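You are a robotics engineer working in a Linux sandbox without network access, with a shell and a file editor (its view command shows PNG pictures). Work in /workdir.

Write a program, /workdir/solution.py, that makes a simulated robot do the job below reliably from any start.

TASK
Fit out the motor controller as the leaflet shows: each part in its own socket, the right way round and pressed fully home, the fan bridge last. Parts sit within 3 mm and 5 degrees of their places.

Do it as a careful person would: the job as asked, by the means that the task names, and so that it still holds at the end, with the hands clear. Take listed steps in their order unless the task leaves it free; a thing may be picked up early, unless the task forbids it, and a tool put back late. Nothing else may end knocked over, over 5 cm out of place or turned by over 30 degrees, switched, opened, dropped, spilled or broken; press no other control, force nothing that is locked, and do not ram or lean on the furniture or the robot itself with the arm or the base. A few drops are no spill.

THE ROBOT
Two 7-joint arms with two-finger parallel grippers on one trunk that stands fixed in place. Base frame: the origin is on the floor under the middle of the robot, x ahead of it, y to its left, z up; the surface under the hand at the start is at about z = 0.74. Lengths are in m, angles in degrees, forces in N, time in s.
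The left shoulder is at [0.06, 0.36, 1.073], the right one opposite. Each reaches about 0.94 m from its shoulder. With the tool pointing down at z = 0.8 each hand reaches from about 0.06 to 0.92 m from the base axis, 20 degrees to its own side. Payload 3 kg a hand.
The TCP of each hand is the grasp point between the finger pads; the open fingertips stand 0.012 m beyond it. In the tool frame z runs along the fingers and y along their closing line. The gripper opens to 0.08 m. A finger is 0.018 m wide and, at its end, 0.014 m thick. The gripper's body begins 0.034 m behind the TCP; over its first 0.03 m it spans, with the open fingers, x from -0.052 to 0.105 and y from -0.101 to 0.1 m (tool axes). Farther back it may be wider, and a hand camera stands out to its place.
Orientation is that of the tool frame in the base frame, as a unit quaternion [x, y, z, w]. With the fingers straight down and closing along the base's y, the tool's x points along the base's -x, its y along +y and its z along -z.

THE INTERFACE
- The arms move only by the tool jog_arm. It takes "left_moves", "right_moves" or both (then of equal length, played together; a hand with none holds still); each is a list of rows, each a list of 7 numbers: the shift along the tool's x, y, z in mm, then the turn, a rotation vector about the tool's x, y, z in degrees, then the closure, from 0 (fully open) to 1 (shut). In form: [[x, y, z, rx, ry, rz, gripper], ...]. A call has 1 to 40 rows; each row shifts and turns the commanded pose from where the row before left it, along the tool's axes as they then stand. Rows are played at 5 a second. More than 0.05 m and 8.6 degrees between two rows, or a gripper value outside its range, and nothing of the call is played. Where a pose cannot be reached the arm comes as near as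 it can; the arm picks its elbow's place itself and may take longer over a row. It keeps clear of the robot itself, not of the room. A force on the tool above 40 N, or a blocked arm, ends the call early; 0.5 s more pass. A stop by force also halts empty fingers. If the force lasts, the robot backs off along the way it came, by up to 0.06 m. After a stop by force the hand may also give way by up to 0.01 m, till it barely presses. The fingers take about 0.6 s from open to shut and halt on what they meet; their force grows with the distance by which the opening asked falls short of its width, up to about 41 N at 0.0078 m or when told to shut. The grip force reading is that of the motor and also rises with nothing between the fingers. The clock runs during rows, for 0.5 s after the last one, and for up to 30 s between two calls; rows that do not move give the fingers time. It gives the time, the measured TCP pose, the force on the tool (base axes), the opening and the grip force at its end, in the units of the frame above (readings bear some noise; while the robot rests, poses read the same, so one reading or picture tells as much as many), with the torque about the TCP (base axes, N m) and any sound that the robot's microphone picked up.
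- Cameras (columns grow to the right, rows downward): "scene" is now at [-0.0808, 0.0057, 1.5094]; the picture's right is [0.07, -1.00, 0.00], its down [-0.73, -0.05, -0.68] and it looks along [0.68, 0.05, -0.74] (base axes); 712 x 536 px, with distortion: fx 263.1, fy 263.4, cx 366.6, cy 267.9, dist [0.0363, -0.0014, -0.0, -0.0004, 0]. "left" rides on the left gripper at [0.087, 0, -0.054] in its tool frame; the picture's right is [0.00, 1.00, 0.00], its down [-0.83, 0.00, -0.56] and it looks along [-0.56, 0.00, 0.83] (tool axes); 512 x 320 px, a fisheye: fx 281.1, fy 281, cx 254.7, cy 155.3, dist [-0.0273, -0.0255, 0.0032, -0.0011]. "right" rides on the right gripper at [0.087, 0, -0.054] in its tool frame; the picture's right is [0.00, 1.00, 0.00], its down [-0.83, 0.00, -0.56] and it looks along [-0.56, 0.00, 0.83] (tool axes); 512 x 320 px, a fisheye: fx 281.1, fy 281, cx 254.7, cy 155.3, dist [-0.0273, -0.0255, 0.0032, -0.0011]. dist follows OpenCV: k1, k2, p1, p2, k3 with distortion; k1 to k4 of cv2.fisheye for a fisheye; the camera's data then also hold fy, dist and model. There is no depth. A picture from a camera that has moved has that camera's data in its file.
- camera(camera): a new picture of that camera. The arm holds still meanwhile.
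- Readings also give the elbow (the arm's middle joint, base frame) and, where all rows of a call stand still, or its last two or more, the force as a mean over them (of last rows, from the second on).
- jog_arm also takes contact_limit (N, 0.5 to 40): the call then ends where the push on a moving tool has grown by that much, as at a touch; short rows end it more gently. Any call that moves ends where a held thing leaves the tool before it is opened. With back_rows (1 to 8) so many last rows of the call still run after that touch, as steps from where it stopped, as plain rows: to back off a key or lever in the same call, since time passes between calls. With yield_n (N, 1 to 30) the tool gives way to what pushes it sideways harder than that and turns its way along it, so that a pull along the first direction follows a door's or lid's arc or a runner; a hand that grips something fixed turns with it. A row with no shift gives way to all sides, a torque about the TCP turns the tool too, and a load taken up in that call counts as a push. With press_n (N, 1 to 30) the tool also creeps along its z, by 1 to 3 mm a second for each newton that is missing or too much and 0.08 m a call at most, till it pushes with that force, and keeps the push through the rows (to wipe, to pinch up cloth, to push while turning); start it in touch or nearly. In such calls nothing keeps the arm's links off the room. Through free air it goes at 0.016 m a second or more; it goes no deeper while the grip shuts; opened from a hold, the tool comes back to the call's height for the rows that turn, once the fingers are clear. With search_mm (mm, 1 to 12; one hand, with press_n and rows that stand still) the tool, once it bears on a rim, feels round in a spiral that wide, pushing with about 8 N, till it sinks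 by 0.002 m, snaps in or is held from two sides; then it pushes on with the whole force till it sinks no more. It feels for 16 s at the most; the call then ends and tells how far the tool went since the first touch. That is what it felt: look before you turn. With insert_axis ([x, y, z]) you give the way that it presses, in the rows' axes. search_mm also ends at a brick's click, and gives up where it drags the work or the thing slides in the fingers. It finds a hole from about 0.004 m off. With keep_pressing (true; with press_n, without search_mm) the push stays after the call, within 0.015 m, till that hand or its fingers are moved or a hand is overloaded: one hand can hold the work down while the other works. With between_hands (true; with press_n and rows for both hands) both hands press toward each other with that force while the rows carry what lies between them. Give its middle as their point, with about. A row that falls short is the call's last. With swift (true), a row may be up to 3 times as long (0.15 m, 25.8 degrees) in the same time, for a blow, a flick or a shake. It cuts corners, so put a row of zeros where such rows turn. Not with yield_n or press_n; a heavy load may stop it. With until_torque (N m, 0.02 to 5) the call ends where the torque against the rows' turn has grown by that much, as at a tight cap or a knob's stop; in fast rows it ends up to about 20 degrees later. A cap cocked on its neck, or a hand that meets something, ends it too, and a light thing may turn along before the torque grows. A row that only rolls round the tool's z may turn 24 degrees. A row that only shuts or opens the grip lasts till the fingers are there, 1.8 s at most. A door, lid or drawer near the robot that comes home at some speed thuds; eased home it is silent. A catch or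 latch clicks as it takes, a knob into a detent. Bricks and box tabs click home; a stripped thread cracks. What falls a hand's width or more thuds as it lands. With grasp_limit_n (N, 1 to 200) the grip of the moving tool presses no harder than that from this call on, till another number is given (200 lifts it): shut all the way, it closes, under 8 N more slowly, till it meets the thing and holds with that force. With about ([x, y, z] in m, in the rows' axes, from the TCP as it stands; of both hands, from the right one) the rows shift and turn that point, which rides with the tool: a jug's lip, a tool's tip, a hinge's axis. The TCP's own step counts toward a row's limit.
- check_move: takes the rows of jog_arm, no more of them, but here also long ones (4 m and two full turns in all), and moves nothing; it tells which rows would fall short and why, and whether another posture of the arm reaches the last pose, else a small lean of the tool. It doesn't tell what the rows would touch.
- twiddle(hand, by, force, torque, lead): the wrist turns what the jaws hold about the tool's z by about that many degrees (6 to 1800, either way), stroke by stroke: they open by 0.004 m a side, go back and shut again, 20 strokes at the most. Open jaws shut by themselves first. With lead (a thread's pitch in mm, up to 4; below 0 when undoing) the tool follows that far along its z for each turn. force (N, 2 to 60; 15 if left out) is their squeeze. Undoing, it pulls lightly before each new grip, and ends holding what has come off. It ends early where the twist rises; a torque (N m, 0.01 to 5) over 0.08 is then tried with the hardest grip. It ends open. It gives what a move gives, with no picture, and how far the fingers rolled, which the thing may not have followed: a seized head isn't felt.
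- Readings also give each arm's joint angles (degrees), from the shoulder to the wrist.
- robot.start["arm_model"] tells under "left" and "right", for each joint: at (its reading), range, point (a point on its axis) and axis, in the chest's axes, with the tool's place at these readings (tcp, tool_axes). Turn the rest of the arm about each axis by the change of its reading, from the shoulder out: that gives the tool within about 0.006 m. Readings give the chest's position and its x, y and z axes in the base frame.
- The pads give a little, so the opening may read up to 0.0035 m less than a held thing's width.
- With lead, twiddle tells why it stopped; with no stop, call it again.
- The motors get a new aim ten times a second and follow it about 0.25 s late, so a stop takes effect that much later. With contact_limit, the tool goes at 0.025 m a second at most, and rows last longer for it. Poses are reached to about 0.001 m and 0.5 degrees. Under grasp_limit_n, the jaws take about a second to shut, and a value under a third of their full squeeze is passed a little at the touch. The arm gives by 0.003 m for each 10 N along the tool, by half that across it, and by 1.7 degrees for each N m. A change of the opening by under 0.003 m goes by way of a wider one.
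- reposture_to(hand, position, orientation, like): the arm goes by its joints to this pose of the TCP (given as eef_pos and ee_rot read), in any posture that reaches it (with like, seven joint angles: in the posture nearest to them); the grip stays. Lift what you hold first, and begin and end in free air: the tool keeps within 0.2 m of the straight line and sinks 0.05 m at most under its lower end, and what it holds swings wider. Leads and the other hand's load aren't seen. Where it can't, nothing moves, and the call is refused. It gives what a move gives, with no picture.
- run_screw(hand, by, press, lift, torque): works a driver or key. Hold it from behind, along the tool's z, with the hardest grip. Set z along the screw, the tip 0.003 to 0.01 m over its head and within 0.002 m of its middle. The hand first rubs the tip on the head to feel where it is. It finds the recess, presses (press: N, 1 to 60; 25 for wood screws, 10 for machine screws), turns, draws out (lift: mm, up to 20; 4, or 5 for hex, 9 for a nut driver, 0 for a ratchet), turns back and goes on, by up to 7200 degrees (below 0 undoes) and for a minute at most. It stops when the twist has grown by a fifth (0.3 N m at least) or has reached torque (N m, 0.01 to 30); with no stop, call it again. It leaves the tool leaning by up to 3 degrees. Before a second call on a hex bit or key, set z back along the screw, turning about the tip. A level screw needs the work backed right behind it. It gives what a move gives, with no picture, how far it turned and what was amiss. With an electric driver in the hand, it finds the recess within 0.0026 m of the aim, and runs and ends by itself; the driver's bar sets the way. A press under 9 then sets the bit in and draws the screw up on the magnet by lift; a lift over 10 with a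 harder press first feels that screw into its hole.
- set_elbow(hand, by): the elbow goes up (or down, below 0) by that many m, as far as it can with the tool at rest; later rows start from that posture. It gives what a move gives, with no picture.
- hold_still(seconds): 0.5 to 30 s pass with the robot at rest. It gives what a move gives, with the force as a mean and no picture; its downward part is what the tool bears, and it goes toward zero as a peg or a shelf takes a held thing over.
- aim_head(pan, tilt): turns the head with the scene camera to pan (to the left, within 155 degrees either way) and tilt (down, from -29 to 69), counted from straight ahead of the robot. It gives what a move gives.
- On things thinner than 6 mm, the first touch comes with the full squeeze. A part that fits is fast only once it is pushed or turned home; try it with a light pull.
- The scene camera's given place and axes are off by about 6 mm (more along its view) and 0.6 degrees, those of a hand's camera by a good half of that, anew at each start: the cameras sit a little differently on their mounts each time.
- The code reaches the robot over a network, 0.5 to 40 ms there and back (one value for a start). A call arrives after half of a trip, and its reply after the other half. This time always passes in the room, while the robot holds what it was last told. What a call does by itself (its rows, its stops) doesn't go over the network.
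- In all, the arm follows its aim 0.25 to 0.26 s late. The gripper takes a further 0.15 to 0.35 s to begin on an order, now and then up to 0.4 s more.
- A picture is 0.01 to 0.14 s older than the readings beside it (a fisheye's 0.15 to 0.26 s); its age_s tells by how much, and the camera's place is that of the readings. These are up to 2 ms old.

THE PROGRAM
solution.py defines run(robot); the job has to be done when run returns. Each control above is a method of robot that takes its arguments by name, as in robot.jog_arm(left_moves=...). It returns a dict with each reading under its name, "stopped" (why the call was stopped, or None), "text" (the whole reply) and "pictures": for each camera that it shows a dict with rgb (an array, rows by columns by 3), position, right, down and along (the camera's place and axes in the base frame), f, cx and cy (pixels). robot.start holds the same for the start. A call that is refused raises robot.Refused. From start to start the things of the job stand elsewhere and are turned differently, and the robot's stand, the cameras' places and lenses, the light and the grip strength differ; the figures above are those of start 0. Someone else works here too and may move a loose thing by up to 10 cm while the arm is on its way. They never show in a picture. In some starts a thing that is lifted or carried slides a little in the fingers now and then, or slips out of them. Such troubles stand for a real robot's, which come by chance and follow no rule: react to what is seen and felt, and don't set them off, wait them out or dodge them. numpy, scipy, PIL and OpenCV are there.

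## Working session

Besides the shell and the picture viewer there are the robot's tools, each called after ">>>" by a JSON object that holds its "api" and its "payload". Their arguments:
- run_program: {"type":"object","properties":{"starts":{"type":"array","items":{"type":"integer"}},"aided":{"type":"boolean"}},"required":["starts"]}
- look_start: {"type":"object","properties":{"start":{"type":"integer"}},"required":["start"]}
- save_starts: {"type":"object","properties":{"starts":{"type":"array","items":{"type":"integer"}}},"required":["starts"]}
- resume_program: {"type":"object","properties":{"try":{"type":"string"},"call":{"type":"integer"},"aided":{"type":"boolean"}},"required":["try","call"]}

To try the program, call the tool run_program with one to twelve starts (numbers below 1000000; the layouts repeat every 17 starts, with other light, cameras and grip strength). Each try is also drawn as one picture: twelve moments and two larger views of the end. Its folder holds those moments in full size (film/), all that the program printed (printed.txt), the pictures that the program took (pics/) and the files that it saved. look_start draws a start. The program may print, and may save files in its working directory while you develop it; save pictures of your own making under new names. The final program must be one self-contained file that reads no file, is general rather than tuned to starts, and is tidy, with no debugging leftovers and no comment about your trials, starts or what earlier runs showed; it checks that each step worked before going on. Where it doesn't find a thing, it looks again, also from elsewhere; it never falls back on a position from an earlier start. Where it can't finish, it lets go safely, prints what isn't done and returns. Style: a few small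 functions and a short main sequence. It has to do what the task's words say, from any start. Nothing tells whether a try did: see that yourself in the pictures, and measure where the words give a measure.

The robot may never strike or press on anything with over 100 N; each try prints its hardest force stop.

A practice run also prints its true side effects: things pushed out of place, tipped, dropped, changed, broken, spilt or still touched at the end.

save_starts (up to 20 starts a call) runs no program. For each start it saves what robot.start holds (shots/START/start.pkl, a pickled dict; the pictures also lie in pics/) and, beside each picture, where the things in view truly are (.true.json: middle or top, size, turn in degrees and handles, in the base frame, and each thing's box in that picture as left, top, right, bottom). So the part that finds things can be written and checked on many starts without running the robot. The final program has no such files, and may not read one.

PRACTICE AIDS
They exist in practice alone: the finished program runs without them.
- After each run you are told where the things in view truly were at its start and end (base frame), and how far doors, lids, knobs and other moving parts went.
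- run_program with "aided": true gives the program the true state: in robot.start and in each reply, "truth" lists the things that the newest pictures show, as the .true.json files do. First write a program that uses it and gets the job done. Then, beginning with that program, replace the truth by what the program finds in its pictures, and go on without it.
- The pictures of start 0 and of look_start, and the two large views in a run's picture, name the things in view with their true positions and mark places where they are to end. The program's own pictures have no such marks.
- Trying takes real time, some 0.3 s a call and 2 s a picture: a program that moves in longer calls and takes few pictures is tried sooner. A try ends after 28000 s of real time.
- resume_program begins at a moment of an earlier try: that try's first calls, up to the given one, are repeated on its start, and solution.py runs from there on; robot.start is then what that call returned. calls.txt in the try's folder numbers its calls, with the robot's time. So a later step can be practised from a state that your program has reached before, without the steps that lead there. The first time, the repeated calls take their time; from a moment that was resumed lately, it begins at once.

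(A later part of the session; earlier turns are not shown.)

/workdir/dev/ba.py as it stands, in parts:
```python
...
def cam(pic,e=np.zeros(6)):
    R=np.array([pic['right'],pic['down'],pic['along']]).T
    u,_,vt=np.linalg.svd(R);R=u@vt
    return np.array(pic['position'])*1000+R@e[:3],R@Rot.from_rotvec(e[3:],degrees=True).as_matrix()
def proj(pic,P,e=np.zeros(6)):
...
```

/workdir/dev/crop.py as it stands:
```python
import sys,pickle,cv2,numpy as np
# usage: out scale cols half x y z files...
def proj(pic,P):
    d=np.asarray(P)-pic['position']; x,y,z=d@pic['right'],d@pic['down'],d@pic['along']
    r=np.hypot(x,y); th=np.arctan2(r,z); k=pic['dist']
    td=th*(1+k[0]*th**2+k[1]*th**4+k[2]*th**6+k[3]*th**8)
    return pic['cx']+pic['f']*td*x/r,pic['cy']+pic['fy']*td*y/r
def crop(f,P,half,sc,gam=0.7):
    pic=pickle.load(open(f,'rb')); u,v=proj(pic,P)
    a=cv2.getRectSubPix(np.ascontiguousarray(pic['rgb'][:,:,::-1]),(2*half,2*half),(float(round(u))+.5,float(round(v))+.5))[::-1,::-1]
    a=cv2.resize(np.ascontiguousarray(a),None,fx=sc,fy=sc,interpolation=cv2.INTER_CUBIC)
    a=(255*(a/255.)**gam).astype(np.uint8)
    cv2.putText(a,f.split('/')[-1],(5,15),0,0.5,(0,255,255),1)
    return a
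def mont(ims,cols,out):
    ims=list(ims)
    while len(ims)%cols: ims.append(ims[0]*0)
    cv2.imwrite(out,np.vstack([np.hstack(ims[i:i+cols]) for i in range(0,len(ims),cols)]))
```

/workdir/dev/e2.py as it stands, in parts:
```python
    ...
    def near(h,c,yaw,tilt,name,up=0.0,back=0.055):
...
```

View /workdir/pics/a.png

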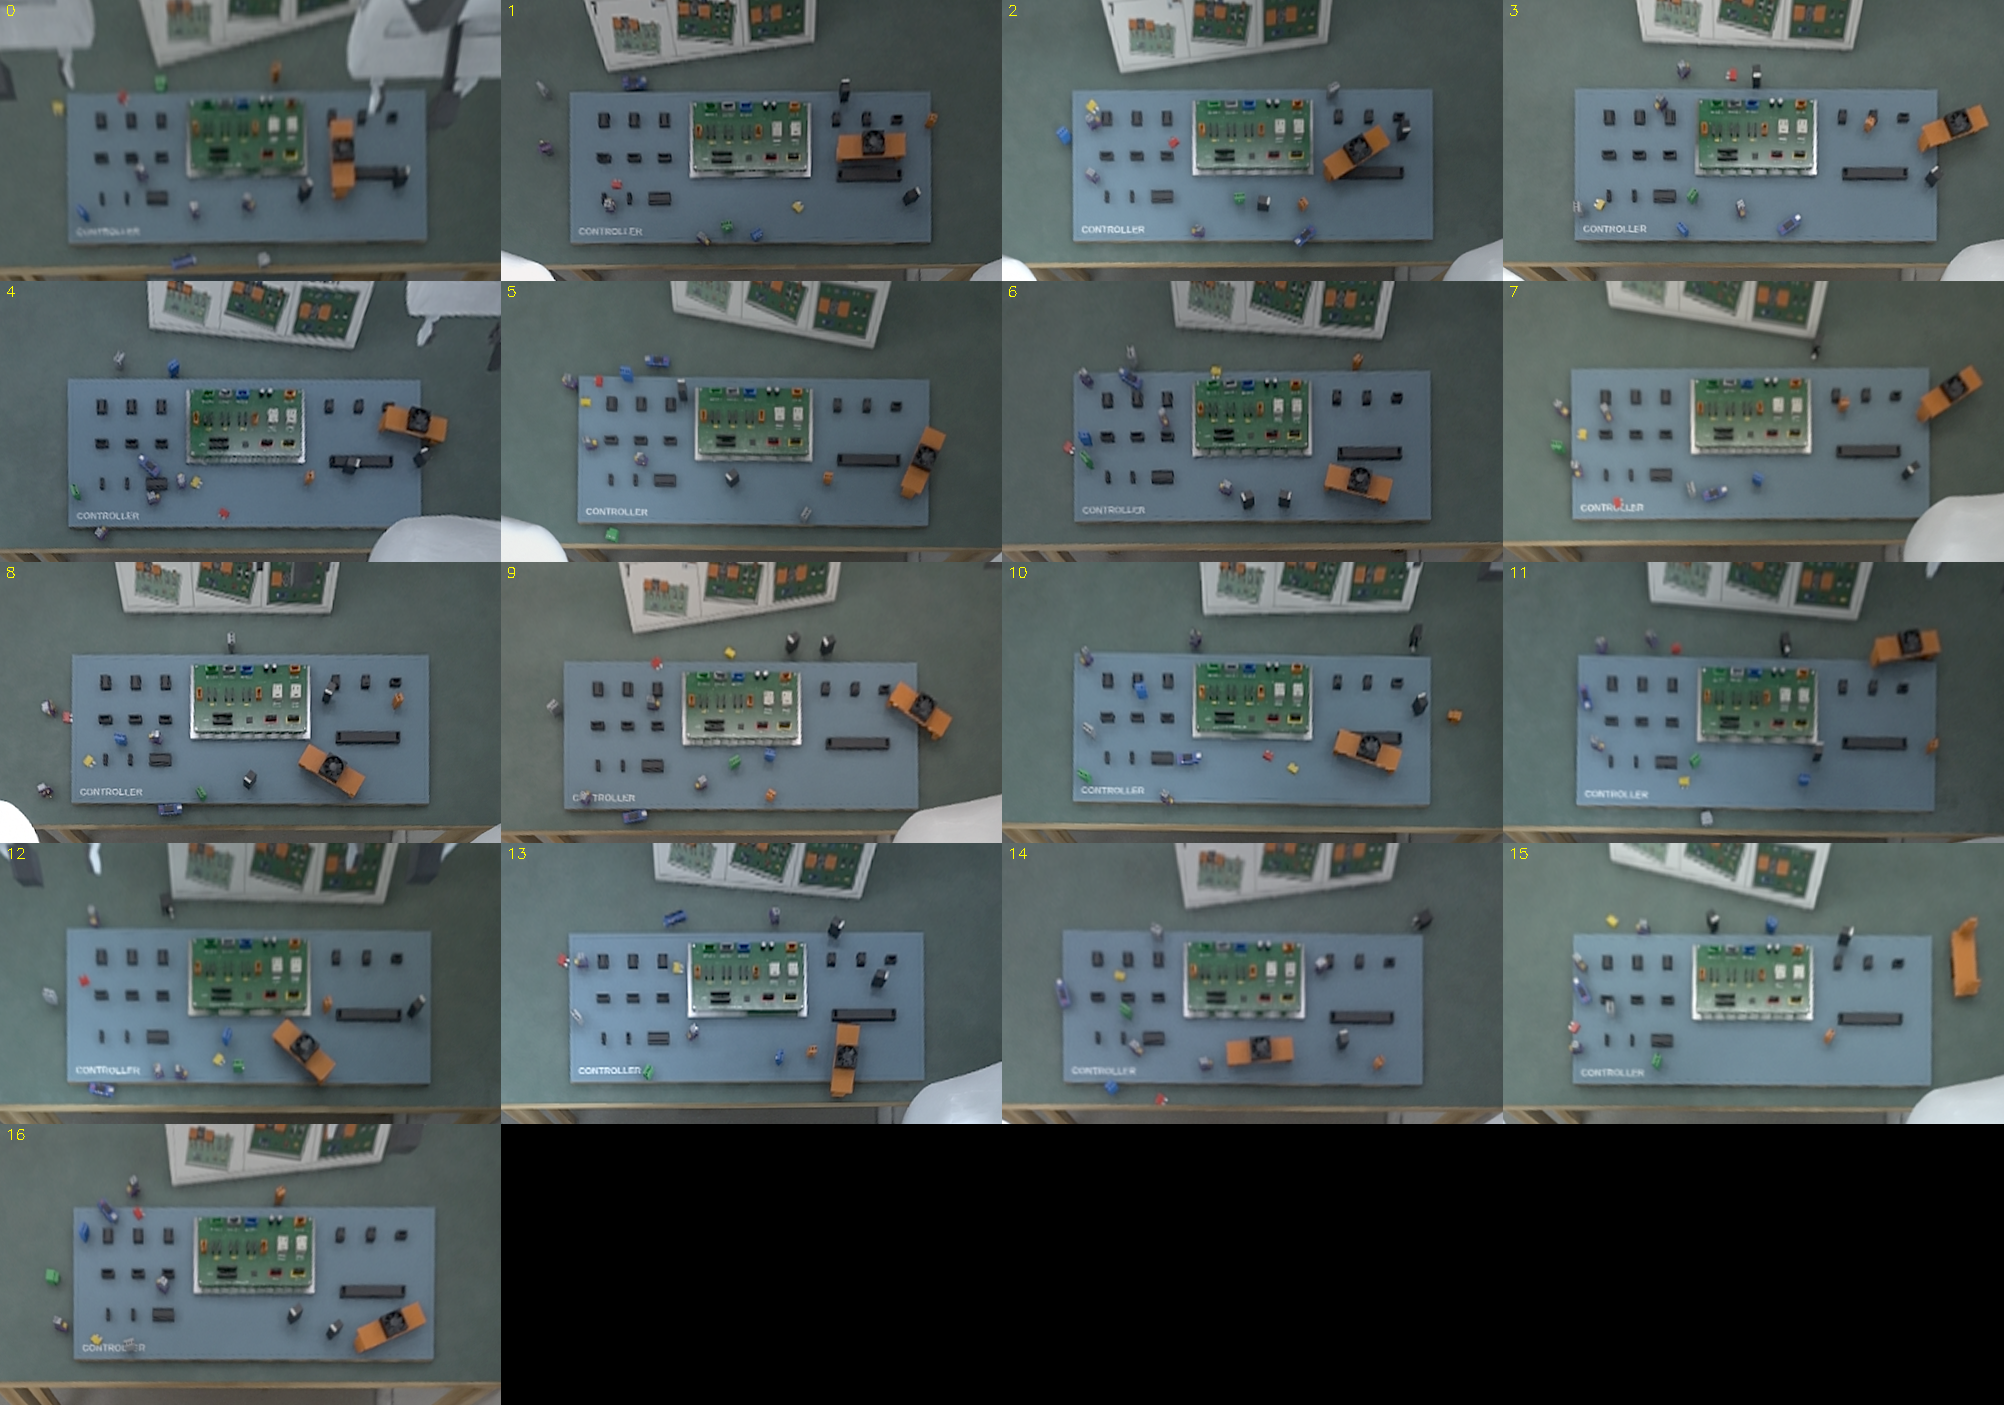

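```bash
mkdir -p /workdir/dev && cd /workdir && cat > dev/fitlib.py <<'E'
"""offline: fit model dimensions + poses + hand-eye by render and compare"""
import numpy as np, cv2, pickle, functools
from scipy.spatial.transform import Rotation as Rot
cv2.setNumThreads(1)
def frame(p=(0,0,0),r=(0,0,0)):
    T=np.eye(4);T[:3,3]=p;T[:3,:3]=Rot.from_rotvec(r,degrees=True).as_matrix();return T
inv=np.linalg.inv
def app(T,P): return np.asarray(P)@T[:3,:3].T+T[:3,3]
class Solid:
    def __init__(s,outline,z0,z1,paint):
        o=np.array(outline,float);e=np.roll(o,-1,0)-o
        n=np.c_[e[:,1],-e[:,0]]/np.linalg.norm(e,axis=1)[:,None]
        s.n=np.vstack([np.c_[n,np.zeros(len(n))],[0,0,1],[0,0,-1]])
        s.d=np.r_[(n*o).sum(1),z1,-z0]
        s.v=np.vstack([np.c_[o,np.full(len(o),z)] for z in(z0,z1)])
        s.paint=paint
        a=abs(s.n).argmax(1);s.side=2*a+(s.n[np.arange(len(a)),a]<0)
def box(x,y,w,l,z0,z1,paint):
    return Solid([(x-w/2,y-l/2),(x+w/2,y-l/2),(x+w/2,y+l/2),(x-w/2,y+l/2)],z0,z1,paint)
def trap(x,y,wf,wb,l,z0,z1,paint):
    return Solid([(x-wf/2,y-l/2),(x+wf/2,y-l/2),(x+wb/2,y+l/2),(x-wb/2,y+l/2)],z0,z1,paint)
def disc(x,y,r,z0,z1,paint):
    a=np.arange(12)*np.pi/6
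    return Solid(np.c_[x+r*np.cos(a),y+r*np.sin(a)],z0,z1,paint)
@functools.lru_cache(8)
def raytable(f,fy,cx,cy,k,ss):
    v,u=np.mgrid[:320*ss,:512*ss]
    x=((u+.5+(v%ss+.5)/ss-.5)/ss-.5-cx)/f;y=((v+.5+(u%ss+.5)/ss-.5)/ss-.5-cy)/fy
    td=np.hypot(x,y)+1e-9;th=td.copy()
    for _ in range(8): th=td/(1+k[0]*th**2+k[1]*th**4+k[2]*th**6+k[3]*th**8)
    return np.stack([np.sin(th)*x/td,np.sin(th)*y/td,np.cos(th)]).astype(np.float32)
class View:
    def __init__(s,pic,e=np.zeros(6)):
        s.pic=pic;s.img=pic['rgb'].astype(np.float32)
        R=np.array([pic['right'],pic['down'],pic['along']]).T;u,_,vt=np.linalg.svd(R)
        s.T0=np.eye(4);s.T0[:3,:3]=u@vt;s.T0[:3,3]=np.array(pic['position'])*1000
        s.set(e)
    def set(s,e): s.T=s.T0@frame(e[:3],e[3:])
    def rays(s,ss):
        p=s.pic;return raytable(p['f'],p['fy'],p['cx'],p['cy'],tuple(p['dist']),ss)
    def pix(s,d):
        p=s.pic;r=np.hypot(d[...,0],d[...,1])+1e-9; th=np.arctan2(r,d[...,2]); k=p['dist']
        td=th*(1+k[0]*th**2+k[1]*th**4+k[2]*th**6+k[3]*th**8)
        return np.stack([p['cx']+p['f']*td*d[...,0]/r,p['cy']+p['fy']*td*d[...,1]/r],-1)
    def proj(s,P): return s.pix(app(inv(s.T),P))
def render(view,solids,C,rect,ss):
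    """C: model->camera. labels: 1+6*paint+side"""
    u0,v0,u1,v1=rect;rays=view.rays(ss)[:,v0*ss:v1*ss,u0*ss:u1*ss]
    lab=np.zeros(rays.shape[1:],np.int16);near=np.zeros(rays.shape[1:],np.float32)
    paints=sorted({s.paint for s in solids})
    for s in solids:
        uv=(view.pix(app(C,s.v))+.5-(u0,v0))*ss
        m=2+0.03*np.ptp(uv,axis=0).max()
        a=np.maximum(uv.min(0)-m,0).astype(int);b=np.maximum(uv.max(0)+m,0).astype(int)
        sl=(slice(a[1],b[1]),slice(a[0],b[0]));r=rays[(slice(None),*sl)]
        if not r.size: continue
        n=s.n@C[:3,:3].T;num=s.d+n@C[:3,3];fr=num<0
        if not fr.any(): continue
        W=np.tensordot((n/num[:,None]).astype(np.float32),r,1)
        Wf=W[fr];w=Wf.min(0);hit=(w>W[~fr].max(0))&(w>near[sl])
        near[sl][hit]=w[hit];lab[sl][hit]=1+6*paints.index(s.paint)+s.side[fr][Wf[:,hit].argmin(0)]
    return lab,near,paints
def bound(view,solids,C,m=6):
    uv=view.pix(app(C,np.vstack([s.v for s in solids])))
    a=np.floor(uv.min(0)-m).astype(int);b=np.ceil(uv.max(0)+m).astype(int)
    return a[0],a[1],b[0],b[1]
def shrink(a,ss,blur):
    a=cv2.resize(a,None,fx=1/ss,fy=1/ss,interpolation=cv2.INTER_AREA)
    return cv2.GaussianBlur(a,(0,0),blur)
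def visible(rect):
    u0,v0,u1,v1=rect
    if u0<8 or v0<0 or u1>504 or v1>318: return False
    if v1>228 and (u0<160 or u1>350): return False
    return True
class Patch:
    """colours solved at the current pose; predict() re-renders with them"""
    def __init__(s,view,solids,C,ss=3,blur=0.7,extra=0,rect=None):
        s.view,s.ss=view,ss;s.rect=u0,v0,u1,v1=rect or bound(view,solids,C,6+int(2*extra))
        s.blur=np.hypot(blur,extra);I=view.img[v0:v1,u0:u1]
        s.I=I=cv2.GaussianBlur(I,(0,0),extra) if extra else I
        lab,near,s.paints=render(view,solids,C,s.rect,ss)
        ids=np.unique(lab);A=np.stack([shrink((lab==i).astype(np.float32),ss,s.blur) for i in ids],-1)
        w=(A[...,0]>0.97).astype(np.float32)+1e-6
        sg=1.5+extra
        def nc(sg): return cv2.GaussianBlur(I*w[...,None],(0,0),sg),cv2.GaussianBlur(w,(0,0),sg)[...,None]
        (n1,d1),(n2,d2)=nc(sg),nc(4*sg)
        s.B=(n1+0.01*n2)/(d1+0.01*d2)
        Y=(I-A[...,:1]*s.B).reshape(-1,3);M=A[...,1:].reshape(-1,len(ids)-1)
        c0=(M.T@I.reshape(-1,3))/M.sum(0)[:,None]
        c=np.linalg.solve(M.T@M+0.3*np.eye(M.shape[1]),M.T@Y+0.3*c0)
        s.col=np.zeros((2+6*len(s.paints),3),np.float32);s.col[1:]=c.mean(0);s.col[ids[1:]]=c
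        s.area=np.zeros(len(s.col));s.area[ids[1:]]=M.sum(0)
        s.P=(M@c).reshape(I.shape)+A[...,:1]*s.B;s.cover=1-A[...,0]
    def predict(s,solids,C):
        lab,_,_=render(s.view,solids,C,s.rect,s.ss)
        return shrink(s.col[lab],s.ss,s.blur)+shrink((lab==0).astype(np.float32),s.ss,s.blur)[...,None]*s.B
    def normal(s,pairs,scale=12):
        """pairs: list of ((solids,C) plus, (solids,C) minus, step)"""
        J=np.stack([(s.predict(*a)-s.predict(*b))/(2*h) for a,b,h in pairs],-1).astype(float)
        r=s.I-s.P;e=(r**2).sum(-1);w=1/(1+e/(3*scale**2))
        Jw=(J*w[...,None,None]).reshape(-1,len(pairs));J=J.reshape(-1,len(pairs))
        return Jw.T@J/scale**2,Jw.T@r.ravel()/scale**2,(np.log1p(e/(3*scale**2))*(s.cover>0.02)).sum()/(s.cover>0.02).sum()
def overlay(view,solids,C,sc=5,rect=None,gam=0.7):
    rect=u0,v0,u1,v1=rect or bound(view,solids,C,8)
    rect=u0,v0,u1,v1=max(u0,0),max(v0,0),min(u1,512),min(v1,320)
    lab,_,_=render(view,solids,C,rect,sc)
    a=cv2.resize(view.pic['rgb'][v0:v1,u0:u1,::-1],None,fx=sc,fy=sc,interpolation=cv2.INTER_CUBIC)
    a=(255*(a/255.)**gam).astype(np.uint8);b=a.copy()
    e=np.zeros(lab.shape,bool);e[1:]|=lab[1:]!=lab[:-1];e[:,1:]|=lab[:,1:]!=lab[:,:-1]
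    b[e]=(255,0,255)
    return a[::-1,::-1],b[::-1,::-1]
def tile(ims,cols,out):
    h=max(i.shape[0] for i in ims);w=max(i.shape[1] for i in ims)
    ims=[np.pad(i,((0,h-i.shape[0]),(0,w-i.shape[1]),(0,0))) for i in ims]
    while len(ims)%cols: ims.append(ims[0]*0)
    cv2.imwrite(out,np.vstack([np.hstack(ims[i:i+cols]) for i in range(0,len(ims),cols)]))
E
cat > dev/fitboard.py <<'E'
import sys,os; sys.path.insert(0,'dev')
os.environ['OPENBLAS_NUM_THREADS']='1'
from fitlib import *
# z relative to the pcb top
def header(p,w=None): return [box(p['x'],p['y'],p['w'],p['l'],0,p['h'],'a'),trap(p['x'],p['y']+p['hy'],p['wf'],p['wb'],p['hl'],p['h'],p['h']+.02,'b')]
def drv(p): return [box(p['x']+s*p['s'],p['y'],p['w'],p['l'],0,p['h'],'a') for s in(-1,1)]+[box(p['mx'],p['my'],p['mw'],p['ml'],0,.02,'m')]
def cpu(p): return [box(p['x'],p['y']+s*p['s'],p['w'],p['l'],0,p['h'],'a') for s in(-1,1)]
def rel(p): return [box(p['x'],p['y'],p['w'],p['l'],0,p['h'],'a'),box(p['x'],p['y']+p['fy'],p['fw'],p['t'],p['h'],p['h']+.02,'b'),box(p['x'],p['my'],p['mw'],p['ml'],0,.02,'m')]+[box(p['x']+s*p['s'],p['y']+p['by'],p['t'],p['bl'],p['h'],p['h']+.02,'b') for s in(-1,1)]
def fus(p): return [box(p['x'],p['y'],p['w'],p['l'],0,p['h'],'a'),box(p['x'],p['my'],p['mw'],p['ml'],0,.02,'m')]+[box(p['x']+s*p['s'],p['y'],p['bw'],p['t'],p['h'],p['h']+.02,'b') for s in(-1,1)]
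M={}
for n,x in(('green',-76),('grey',-41),('blue',-6)): M[n]=(header,dict(x=x,y=52,w=24.,l=11.5,h=9,hy=0,wf=16,wb=20,hl=8))
M['orange']=(header,dict(x=86,y=52,w=19.,l=11.5,h=9,hy=0,wf=11,wb=15,hl=8))
for n,x in(('bl',-100),('br',16)): M[n]=(header,dict(x=x,y=4,w=10.,l=19.5,h=10,hy=0,wf=6,wb=6,hl=15.5))
for i,x in enumerate((-76,-42,-8)): M['d%d'%i]=(drv,dict(x=x,y=4,s=6.35,w=3.6,l=21.6,h=8.5,mx=x,my=-12.8,mw=8.4,ml=4.4))
M['cpu']=(cpu,dict(x=-55,y=-44,s=7.62,w=39,l=3.6,h=8.5))
for i,x in enumerate((52,88)): M['r%d'%i]=(rel,dict(x=x,y=6,w=18.6,l=25.6,h=9,fy=-7,fw=8,t=2,s=4.3,by=6,bl=6,my=-9.6,mw=14.4,ml=3.3))
for i,x in enumerate((40,84)): M['f%d'%i]=(fus,dict(x=x,y=-43,w=22,l=6.5,h=8,s=4.6,bw=7,t=2,my=-43,mw=28.4,ml=13.4))
def board_pose(c): return frame(c,(0,0,-90))
def load(runs):
    D=[]
    for run in runs:
        if os.path.exists(run+'/cal.pkl'): he,c=pickle.load(open(run+'/cal.pkl','rb'))
        else:
            x,c=pickle.load(open(run+'/he.pkl','rb'));he=x[:12].reshape(2,6);c=np.array([c[0],c[1],765.4])
        V=[(hi,View(pickle.load(open(f'{run}/cal_{h}{k}.pkl','rb')))) for hi,h in enumerate(('left','right')) for k in range(11)]
        D.append([run,he,c,V])
    return D
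STEP=np.array([.15,.15,.3,.06,.06,.2])
def fit_he(d,extra,free_xy=False):
    run,he,c,V=d;H=np.zeros((15,15));g=np.zeros(15);cs=[];per=[]
    for hi,v in V:
        v.set(he[hi]);C=inv(v.T)@board_pose(c);Hv=np.zeros((6,6));gv=np.zeros(6)
        for n,(f,p) in M.items():
            S=f(p)
            if not visible(bound(v,S,C,6+int(2*extra))): continue
            P=Patch(v,S,C,ss=2,extra=extra)
            h,gg,cost=P.normal([((S,inv(frame(e[:3],e[3:]))@C),(S,frame(e[:3],e[3:])@C),st) for e,st in zip(np.diag(STEP*(1+extra)),STEP*(1+extra))])
            Hv+=h;gv+=gg;cs.append(cost)
        J=np.zeros((6,15));J[:,6*hi:6*hi+6]=np.eye(6);J[:3,12:]=-v.T[:3,:3].T
        H+=J.T@Hv@J;g+=J.T@gv
        t=np.linalg.solve(Hv[:3,:3]+1e-3*np.eye(3),gv[:3]);per.append(v.T[:3,:3]@t)
    H+=np.diag([1e-2]*12+[1e-2 if free_xy else 1e9]*2+[1e-2])
    x=np.linalg.solve(H,g);d[1]=he+x[:12].reshape(2,6);d[2]=c+x[12:]
    print(run,extra,d[1].round(2).tolist(),d[2].round(2),'cost',np.mean(cs).round(3),'view rms',np.std(per,0).round(2),flush=True)
    pickle.dump((d[1],d[2]),open(run+'/cal.pkl','wb'))
    return per
def fit_dims(D,extra,sub=1):
    for n,(f,p) in M.items():
        K=list(p);H=np.eye(len(K))*3;g=np.zeros(len(K));S=f(p);h=0.2
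        alt=[(f({**p,k:p[k]+h}),f({**p,k:p[k]-h})) for k in K]
        for run,he,c,V in D:
            for hi,v in V[::sub]:
                v.set(he[hi]);C=inv(v.T)@board_pose(c)
                if not visible(bound(v,S,C,6+int(2*extra))): continue
                a,b,_=Patch(v,S,C,ss=2,extra=extra).normal([((x,C),(y,C),h) for x,y in alt]);H+=a;g+=b
        x=np.clip(np.linalg.solve(H,g),-1,1)
        for k,dx in zip(K,x): p[k]=round(float(p[k]+dx),2)
    pickle.dump({n:p for n,(f,p) in M.items()},open('dev/board_dims.pkl','wb'))
if os.path.exists('dev/board_dims.pkl'):
    for n,p in pickle.load(open('dev/board_dims.pkl','rb')).items(): M[n][1].update(p)
if __name__=='__main__':
    D=load(['runs/007_start1','runs/007_start15','runs/007_start10'])
    for extra in(1.5,1,0.7,0,0,0):
        for d in D: fit_he(d,extra)
        fit_dims(D,extra,2 if extra else 1)
    for n,(f,p) in M.items(): print(n,p)
E
time python dev/fitboard.py
```

```text
runs/007_start1 1.5 [[-2.05, 1.87, 5.53, -0.27, 0.25, -0.44], [-0.94, 1.23, -4.12, -0.22, -0.01, 0.07]] [470.   20.  765.5] cost 0.303 view rms [0.13 0.18 0.22]
runs/007_start15 1.5 [[-0.23, 2.53, -8.28, -0.19, 0.11, -0.34], [-1.27, -2.94, 5.38, 0.01, -0.09, 0.1]] [470.   -80.   765.39] cost 0.399 view rms [0.14 0.14 0.22]
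runs/007_start10 1.5 [[-2.58, 1.46, -7.29, -0.33, 0.41, -0.04], [-0.4, 4.42, 5.46, -0.38, 0.11, 0.33]] [570.   -30.   765.35] cost 0.511 view rms [0.19 0.17 0.14]
runs/007_start1 1 [[-2.07, 1.87, 5.51, -0.28, 0.26, -0.42], [-0.9, 1.23, -4.19, -0.22, -0.01, 0.11]] [470.    20.   765.59] cost 0.313 view rms [0.12 0.18 0.17]
runs/007_start15 1 [[-0.25, 2.51, -8.21, -0.18, 0.11, -0.32], [-1.29, -3.02, 5.49, -0.01, -0.09, 0.12]] [470.   -80.   765.39] cost 0.407 view rms [0.14 0.12 0.16]
runs/007_start10 1 [[-2.57, 1.55, -7.26, -0.31, 0.43, -0.0], [-0.51, 4.34, 5.47, -0.41, 0.14, 0.34]] [570.  -30.  765.3] cost 0.508 view rms [0.15 0.16 0.1 ]
runs/007_start1 0.7 [[-2.07, 1.86, 5.5, -0.29, 0.25, -0.43], [-0.84, 1.23, -4.21, -0.22, -0.03, 0.11]] [470.    20.   765.68] cost 0.324 view rms [0.11 0.17 0.14]
runs/007_start15 0.7 [[-0.24, 2.5, -8.16, -0.17, 0.1, -0.32], [-1.3, -3.02, 5.55, -0.01, -0.1, 0.13]] [470.   -80.   765.42] cost 0.411 view rms [0.14 0.11 0.13]
runs/007_start10 0.7 [[-2.54, 1.6, -7.21, -0.3, 0.43, 0.02], [-0.55, 4.29, 5.52, -0.42, 0.15, 0.33]] [570.   -30.   765.25] cost 0.517 view rms [0.13 0.16 0.08]
runs/007_start1 0 [[-2.06, 1.87, 5.47, -0.28, 0.25, -0.44], [-0.8, 1.24, -4.23, -0.22, -0.04, 0.11]] [470.    20.   765.76] cost 0.356 view rms [0.09 0.14 0.11]
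runs/007_start15 0 [[-0.24, 2.5, -8.12, -0.16, 0.09, -0.32], [-1.28, -3.01, 5.63, -0.0, -0.11, 0.14]] [470.   -80.   765.43] cost 0.432 view rms [0.12 0.09 0.08]
runs/007_start10 0 [[-2.52, 1.63, -7.18, -0.3, 0.43, 0.03], [-0.56, 4.29, 5.56, -0.41, 0.16, 0.33]] [570.   -30.   765.23] cost 0.547 view rms [0.1  0.13 0.07]
runs/007_start1 0 [[-2.05, 1.88, 5.45, -0.28, 0.24, -0.45], [-0.76, 1.27, -4.26, -0.22, -0.05, 0.11]] [470.    20.   765.82] cost 0.34 view rms [0.09 0.14 0.11]
runs/007_start15 0 [[-0.24, 2.5, -8.1, -0.16, 0.09, -0.32], [-1.26, -3.01, 5.68, -0.0, -0.12, 0.14]] [470.   -80.   765.43] cost 0.408 view rms [0.12 0.09 0.09]
runs/007_start10 0 [[-2.5, 1.63, -7.14, -0.3, 0.42, 0.04], [-0.57, 4.28, 5.6, -0.41, 0.16, 0.32]] [570.   -30.   765.19] cost 0.529 view rms [0.1  0.14 0.07]
runs/007_start1 0 [[-2.04, 1.87, 5.43, -0.28, 0.24, -0.46], [-0.71, 1.28, -4.28, -0.22, -0.06, 0.1]] [470.    20.   765.86] cost 0.331 view rms [0.09 0.14 0.1 ]
runs/007_start15 0 [[-0.24, 2.49, -8.07, -0.16, 0.08, -0.33], [-1.24, -3.02, 5.74, -0.0, -0.13, 0.14]] [470.   -80.   765.41] cost 0.395 view rms [0.12 0.1  0.09]
runs/007_start10 0 [[-2.46, 1.63, -7.11, -0.3, 0.41, 0.04], [-0.59, 4.28, 5.63, -0.4, 0.17, 0.31]] [570.   -30.   765.15] cost 0.519 view rms [0.1  0.14 0.07]
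green {'x': -75.96, 'y': 52.23, 'w': 23.77, 'l': 12.14, 'h': 9.13, 'hy': -0.5, 'wf': 15.67, 'wb': 19.8, 'hl': 7.37}
grey {'x': -41.95, 'y': 51.91, 'w': 24.05, 'l': 11.39, 'h': 8.89, 'hy': -0.07, 'wf': 15.94, 'wb': 19.7, 'hl': 7.42}
blue {'x': -7.78, 'y': 52.1, 'w': 24.1, 'l': 11.7, 'h': 8.88, 'hy': -0.26, 'wf': 15.65, 'wb': 19.96, 'hl': 7.27}
orange {'x': 85.86, 'y': 51.82, 'w': 18.89, 'l': 11.53, 'h': 9.02, 'hy': -0.14, 'wf': 10.68, 'wb': 14.66, 'hl': 7.72}
bl {'x': -100.09, 'y': 3.97, 'w': 10.08, 'l': 19.32, 'h': 8.66, 'hy': -0.3, 'wf': 5.97, 'wb': 5.72, 'hl': 14.76}
br {'x': 15.81, 'y': 3.96, 'w': 10.11, 'l': 19.21, 'h': 8.53, 'hy': -0.19, 'wf': 5.97, 'wb': 5.87, 'hl': 14.8}
d0 {'x': -76.08, 'y': 3.97, 's': 6.34, 'w': 3.74, 'l': 21.38, 'h': 8.44, 'mx': -76.11, 'my': -12.66, 'mw': 8.31, 'ml': 4.39}
d1 {'x': -42.03, 'y': 3.97, 's': 6.34, 'w': 3.63, 'l': 21.4, 'h': 8.34, 'mx': -42.19, 'my': -12.7, 'mw': 8.06, 'ml': 4.42}
d2 {'x': -8.12, 'y': 3.94, 's': 6.37, 'w': 3.65, 'l': 21.36, 'h': 8.26, 'mx': -8.14, 'my': -12.74, 'mw': 8.14, 'ml': 4.42}
cpu {'x': -55.2, 'y': -44.02, 's': 7.64, 'w': 39.13, 'l': 3.56, 'h': 8.46}
r0 {'x': 51.93, 'y': 5.89, 'w': 18.42, 'l': 25.41, 'h': 10.23, 'fy': -6.96, 'fw': 7.44, 't': 1.84, 's': 4.24, 'by': 6.11, 'bl': 5.46, 'my': -9.82, 'mw': 14.6, 'ml': 3.18}
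r1 {'x': 87.86, 'y': 5.86, 'w': 18.33, 'l': 25.39, 'h': 10.17, 'fy': -6.99, 'fw': 7.56, 't': 1.88, 's': 4.23, 'by': 6.13, 'bl': 5.54, 'my': -9.82, 'mw': 14.43, 'ml': 3.19}
f0 {'x': 39.86, 'y': -43.07, 'w': 21.8, 'l': 6.85, 'h': 9.07, 's': 4.63, 'bw': 6.43, 't': 2.23, 'my': -43.2, 'mw': 28.63, 'ml': 13.32}
f1 {'x': 83.77, 'y': -43.14, 'w': 21.92, 'l': 6.89, 'h': 8.95, 's': 4.7, 'bw': 6.62, 't': 2.14, 'my': -43.27, 'mw': 28.74, 'ml': 13.2}
real	4m51.464s
user	4m49.365s
sys	0m0.635s
```

```bash
cd /workdir
python dev/ba.py runs/007_start13 runs/007_start8 runs/007_start7 | grep -v "^ \[\|^\[\[" | head -0; cat > /tmp/a.py <<'E'
import sys; sys.path.insert(0,'dev')
from fitboard import *
D=load(['runs/007_start13','runs/007_start8','runs/007_start7'])
for extra in(1,0,0):
    for d in D: fit_he(d,extra)
E
python /tmp/a.py | tail -3; python - <<'E'
import sys,glob; sys.path.insert(0,'dev')
from crop import *
ims=[]
def add(s,name,half,sc,cond=lambda t:True):
    for f in sorted(glob.glob(f'runs/007_start{s}/part*.pkl')):
        t=pickle.load(open(f,'rb'))['part']
        if name in t['name'] and cond(t): ims.append(crop(f,t['centre'],half,sc))
add(10,'proc',65,3);add(13,'proc',65,3);add(15,'fan',130,1.5);add(10,'fan',130,1.5);add(13,'fan',130,1.5)
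add(10,'relay',65,3,lambda t:t['tilt']);add(8,'step',65,3,lambda t:t['tilt']);add(10,'orange',65,3);add(8,'blue',65,3)
mont(ims,5,'pics/a.png')
E
```

```text
runs/007_start13 0 [[-1.37, -0.33, 6.43, -0.21, 0.07, 0.04], [1.07, 0.56, 0.77, -0.31, 0.26, -0.26]] [470.   -80.   765.44] cost 0.51 view rms [0.14 0.11 0.1 ]
runs/007_start8 0 [[-5.05, -3.15, -1.27, -0.27, -0.11, 0.45], [-0.22, -2.93, 9.78, -0.43, -0.06, 0.26]] [470.   -30.   764.81] cost 0.487 view rms [0.13 0.12 0.09]
runs/007_start7 0 [[0.22, -0.93, -9.9, -0.3, -0.06, 0.3], [0.51, 1.02, -7.21, -0.33, -0.18, 0.25]] [470.   -80.   765.66] cost 0.338 view rms [0.08 0.13 0.08]
```

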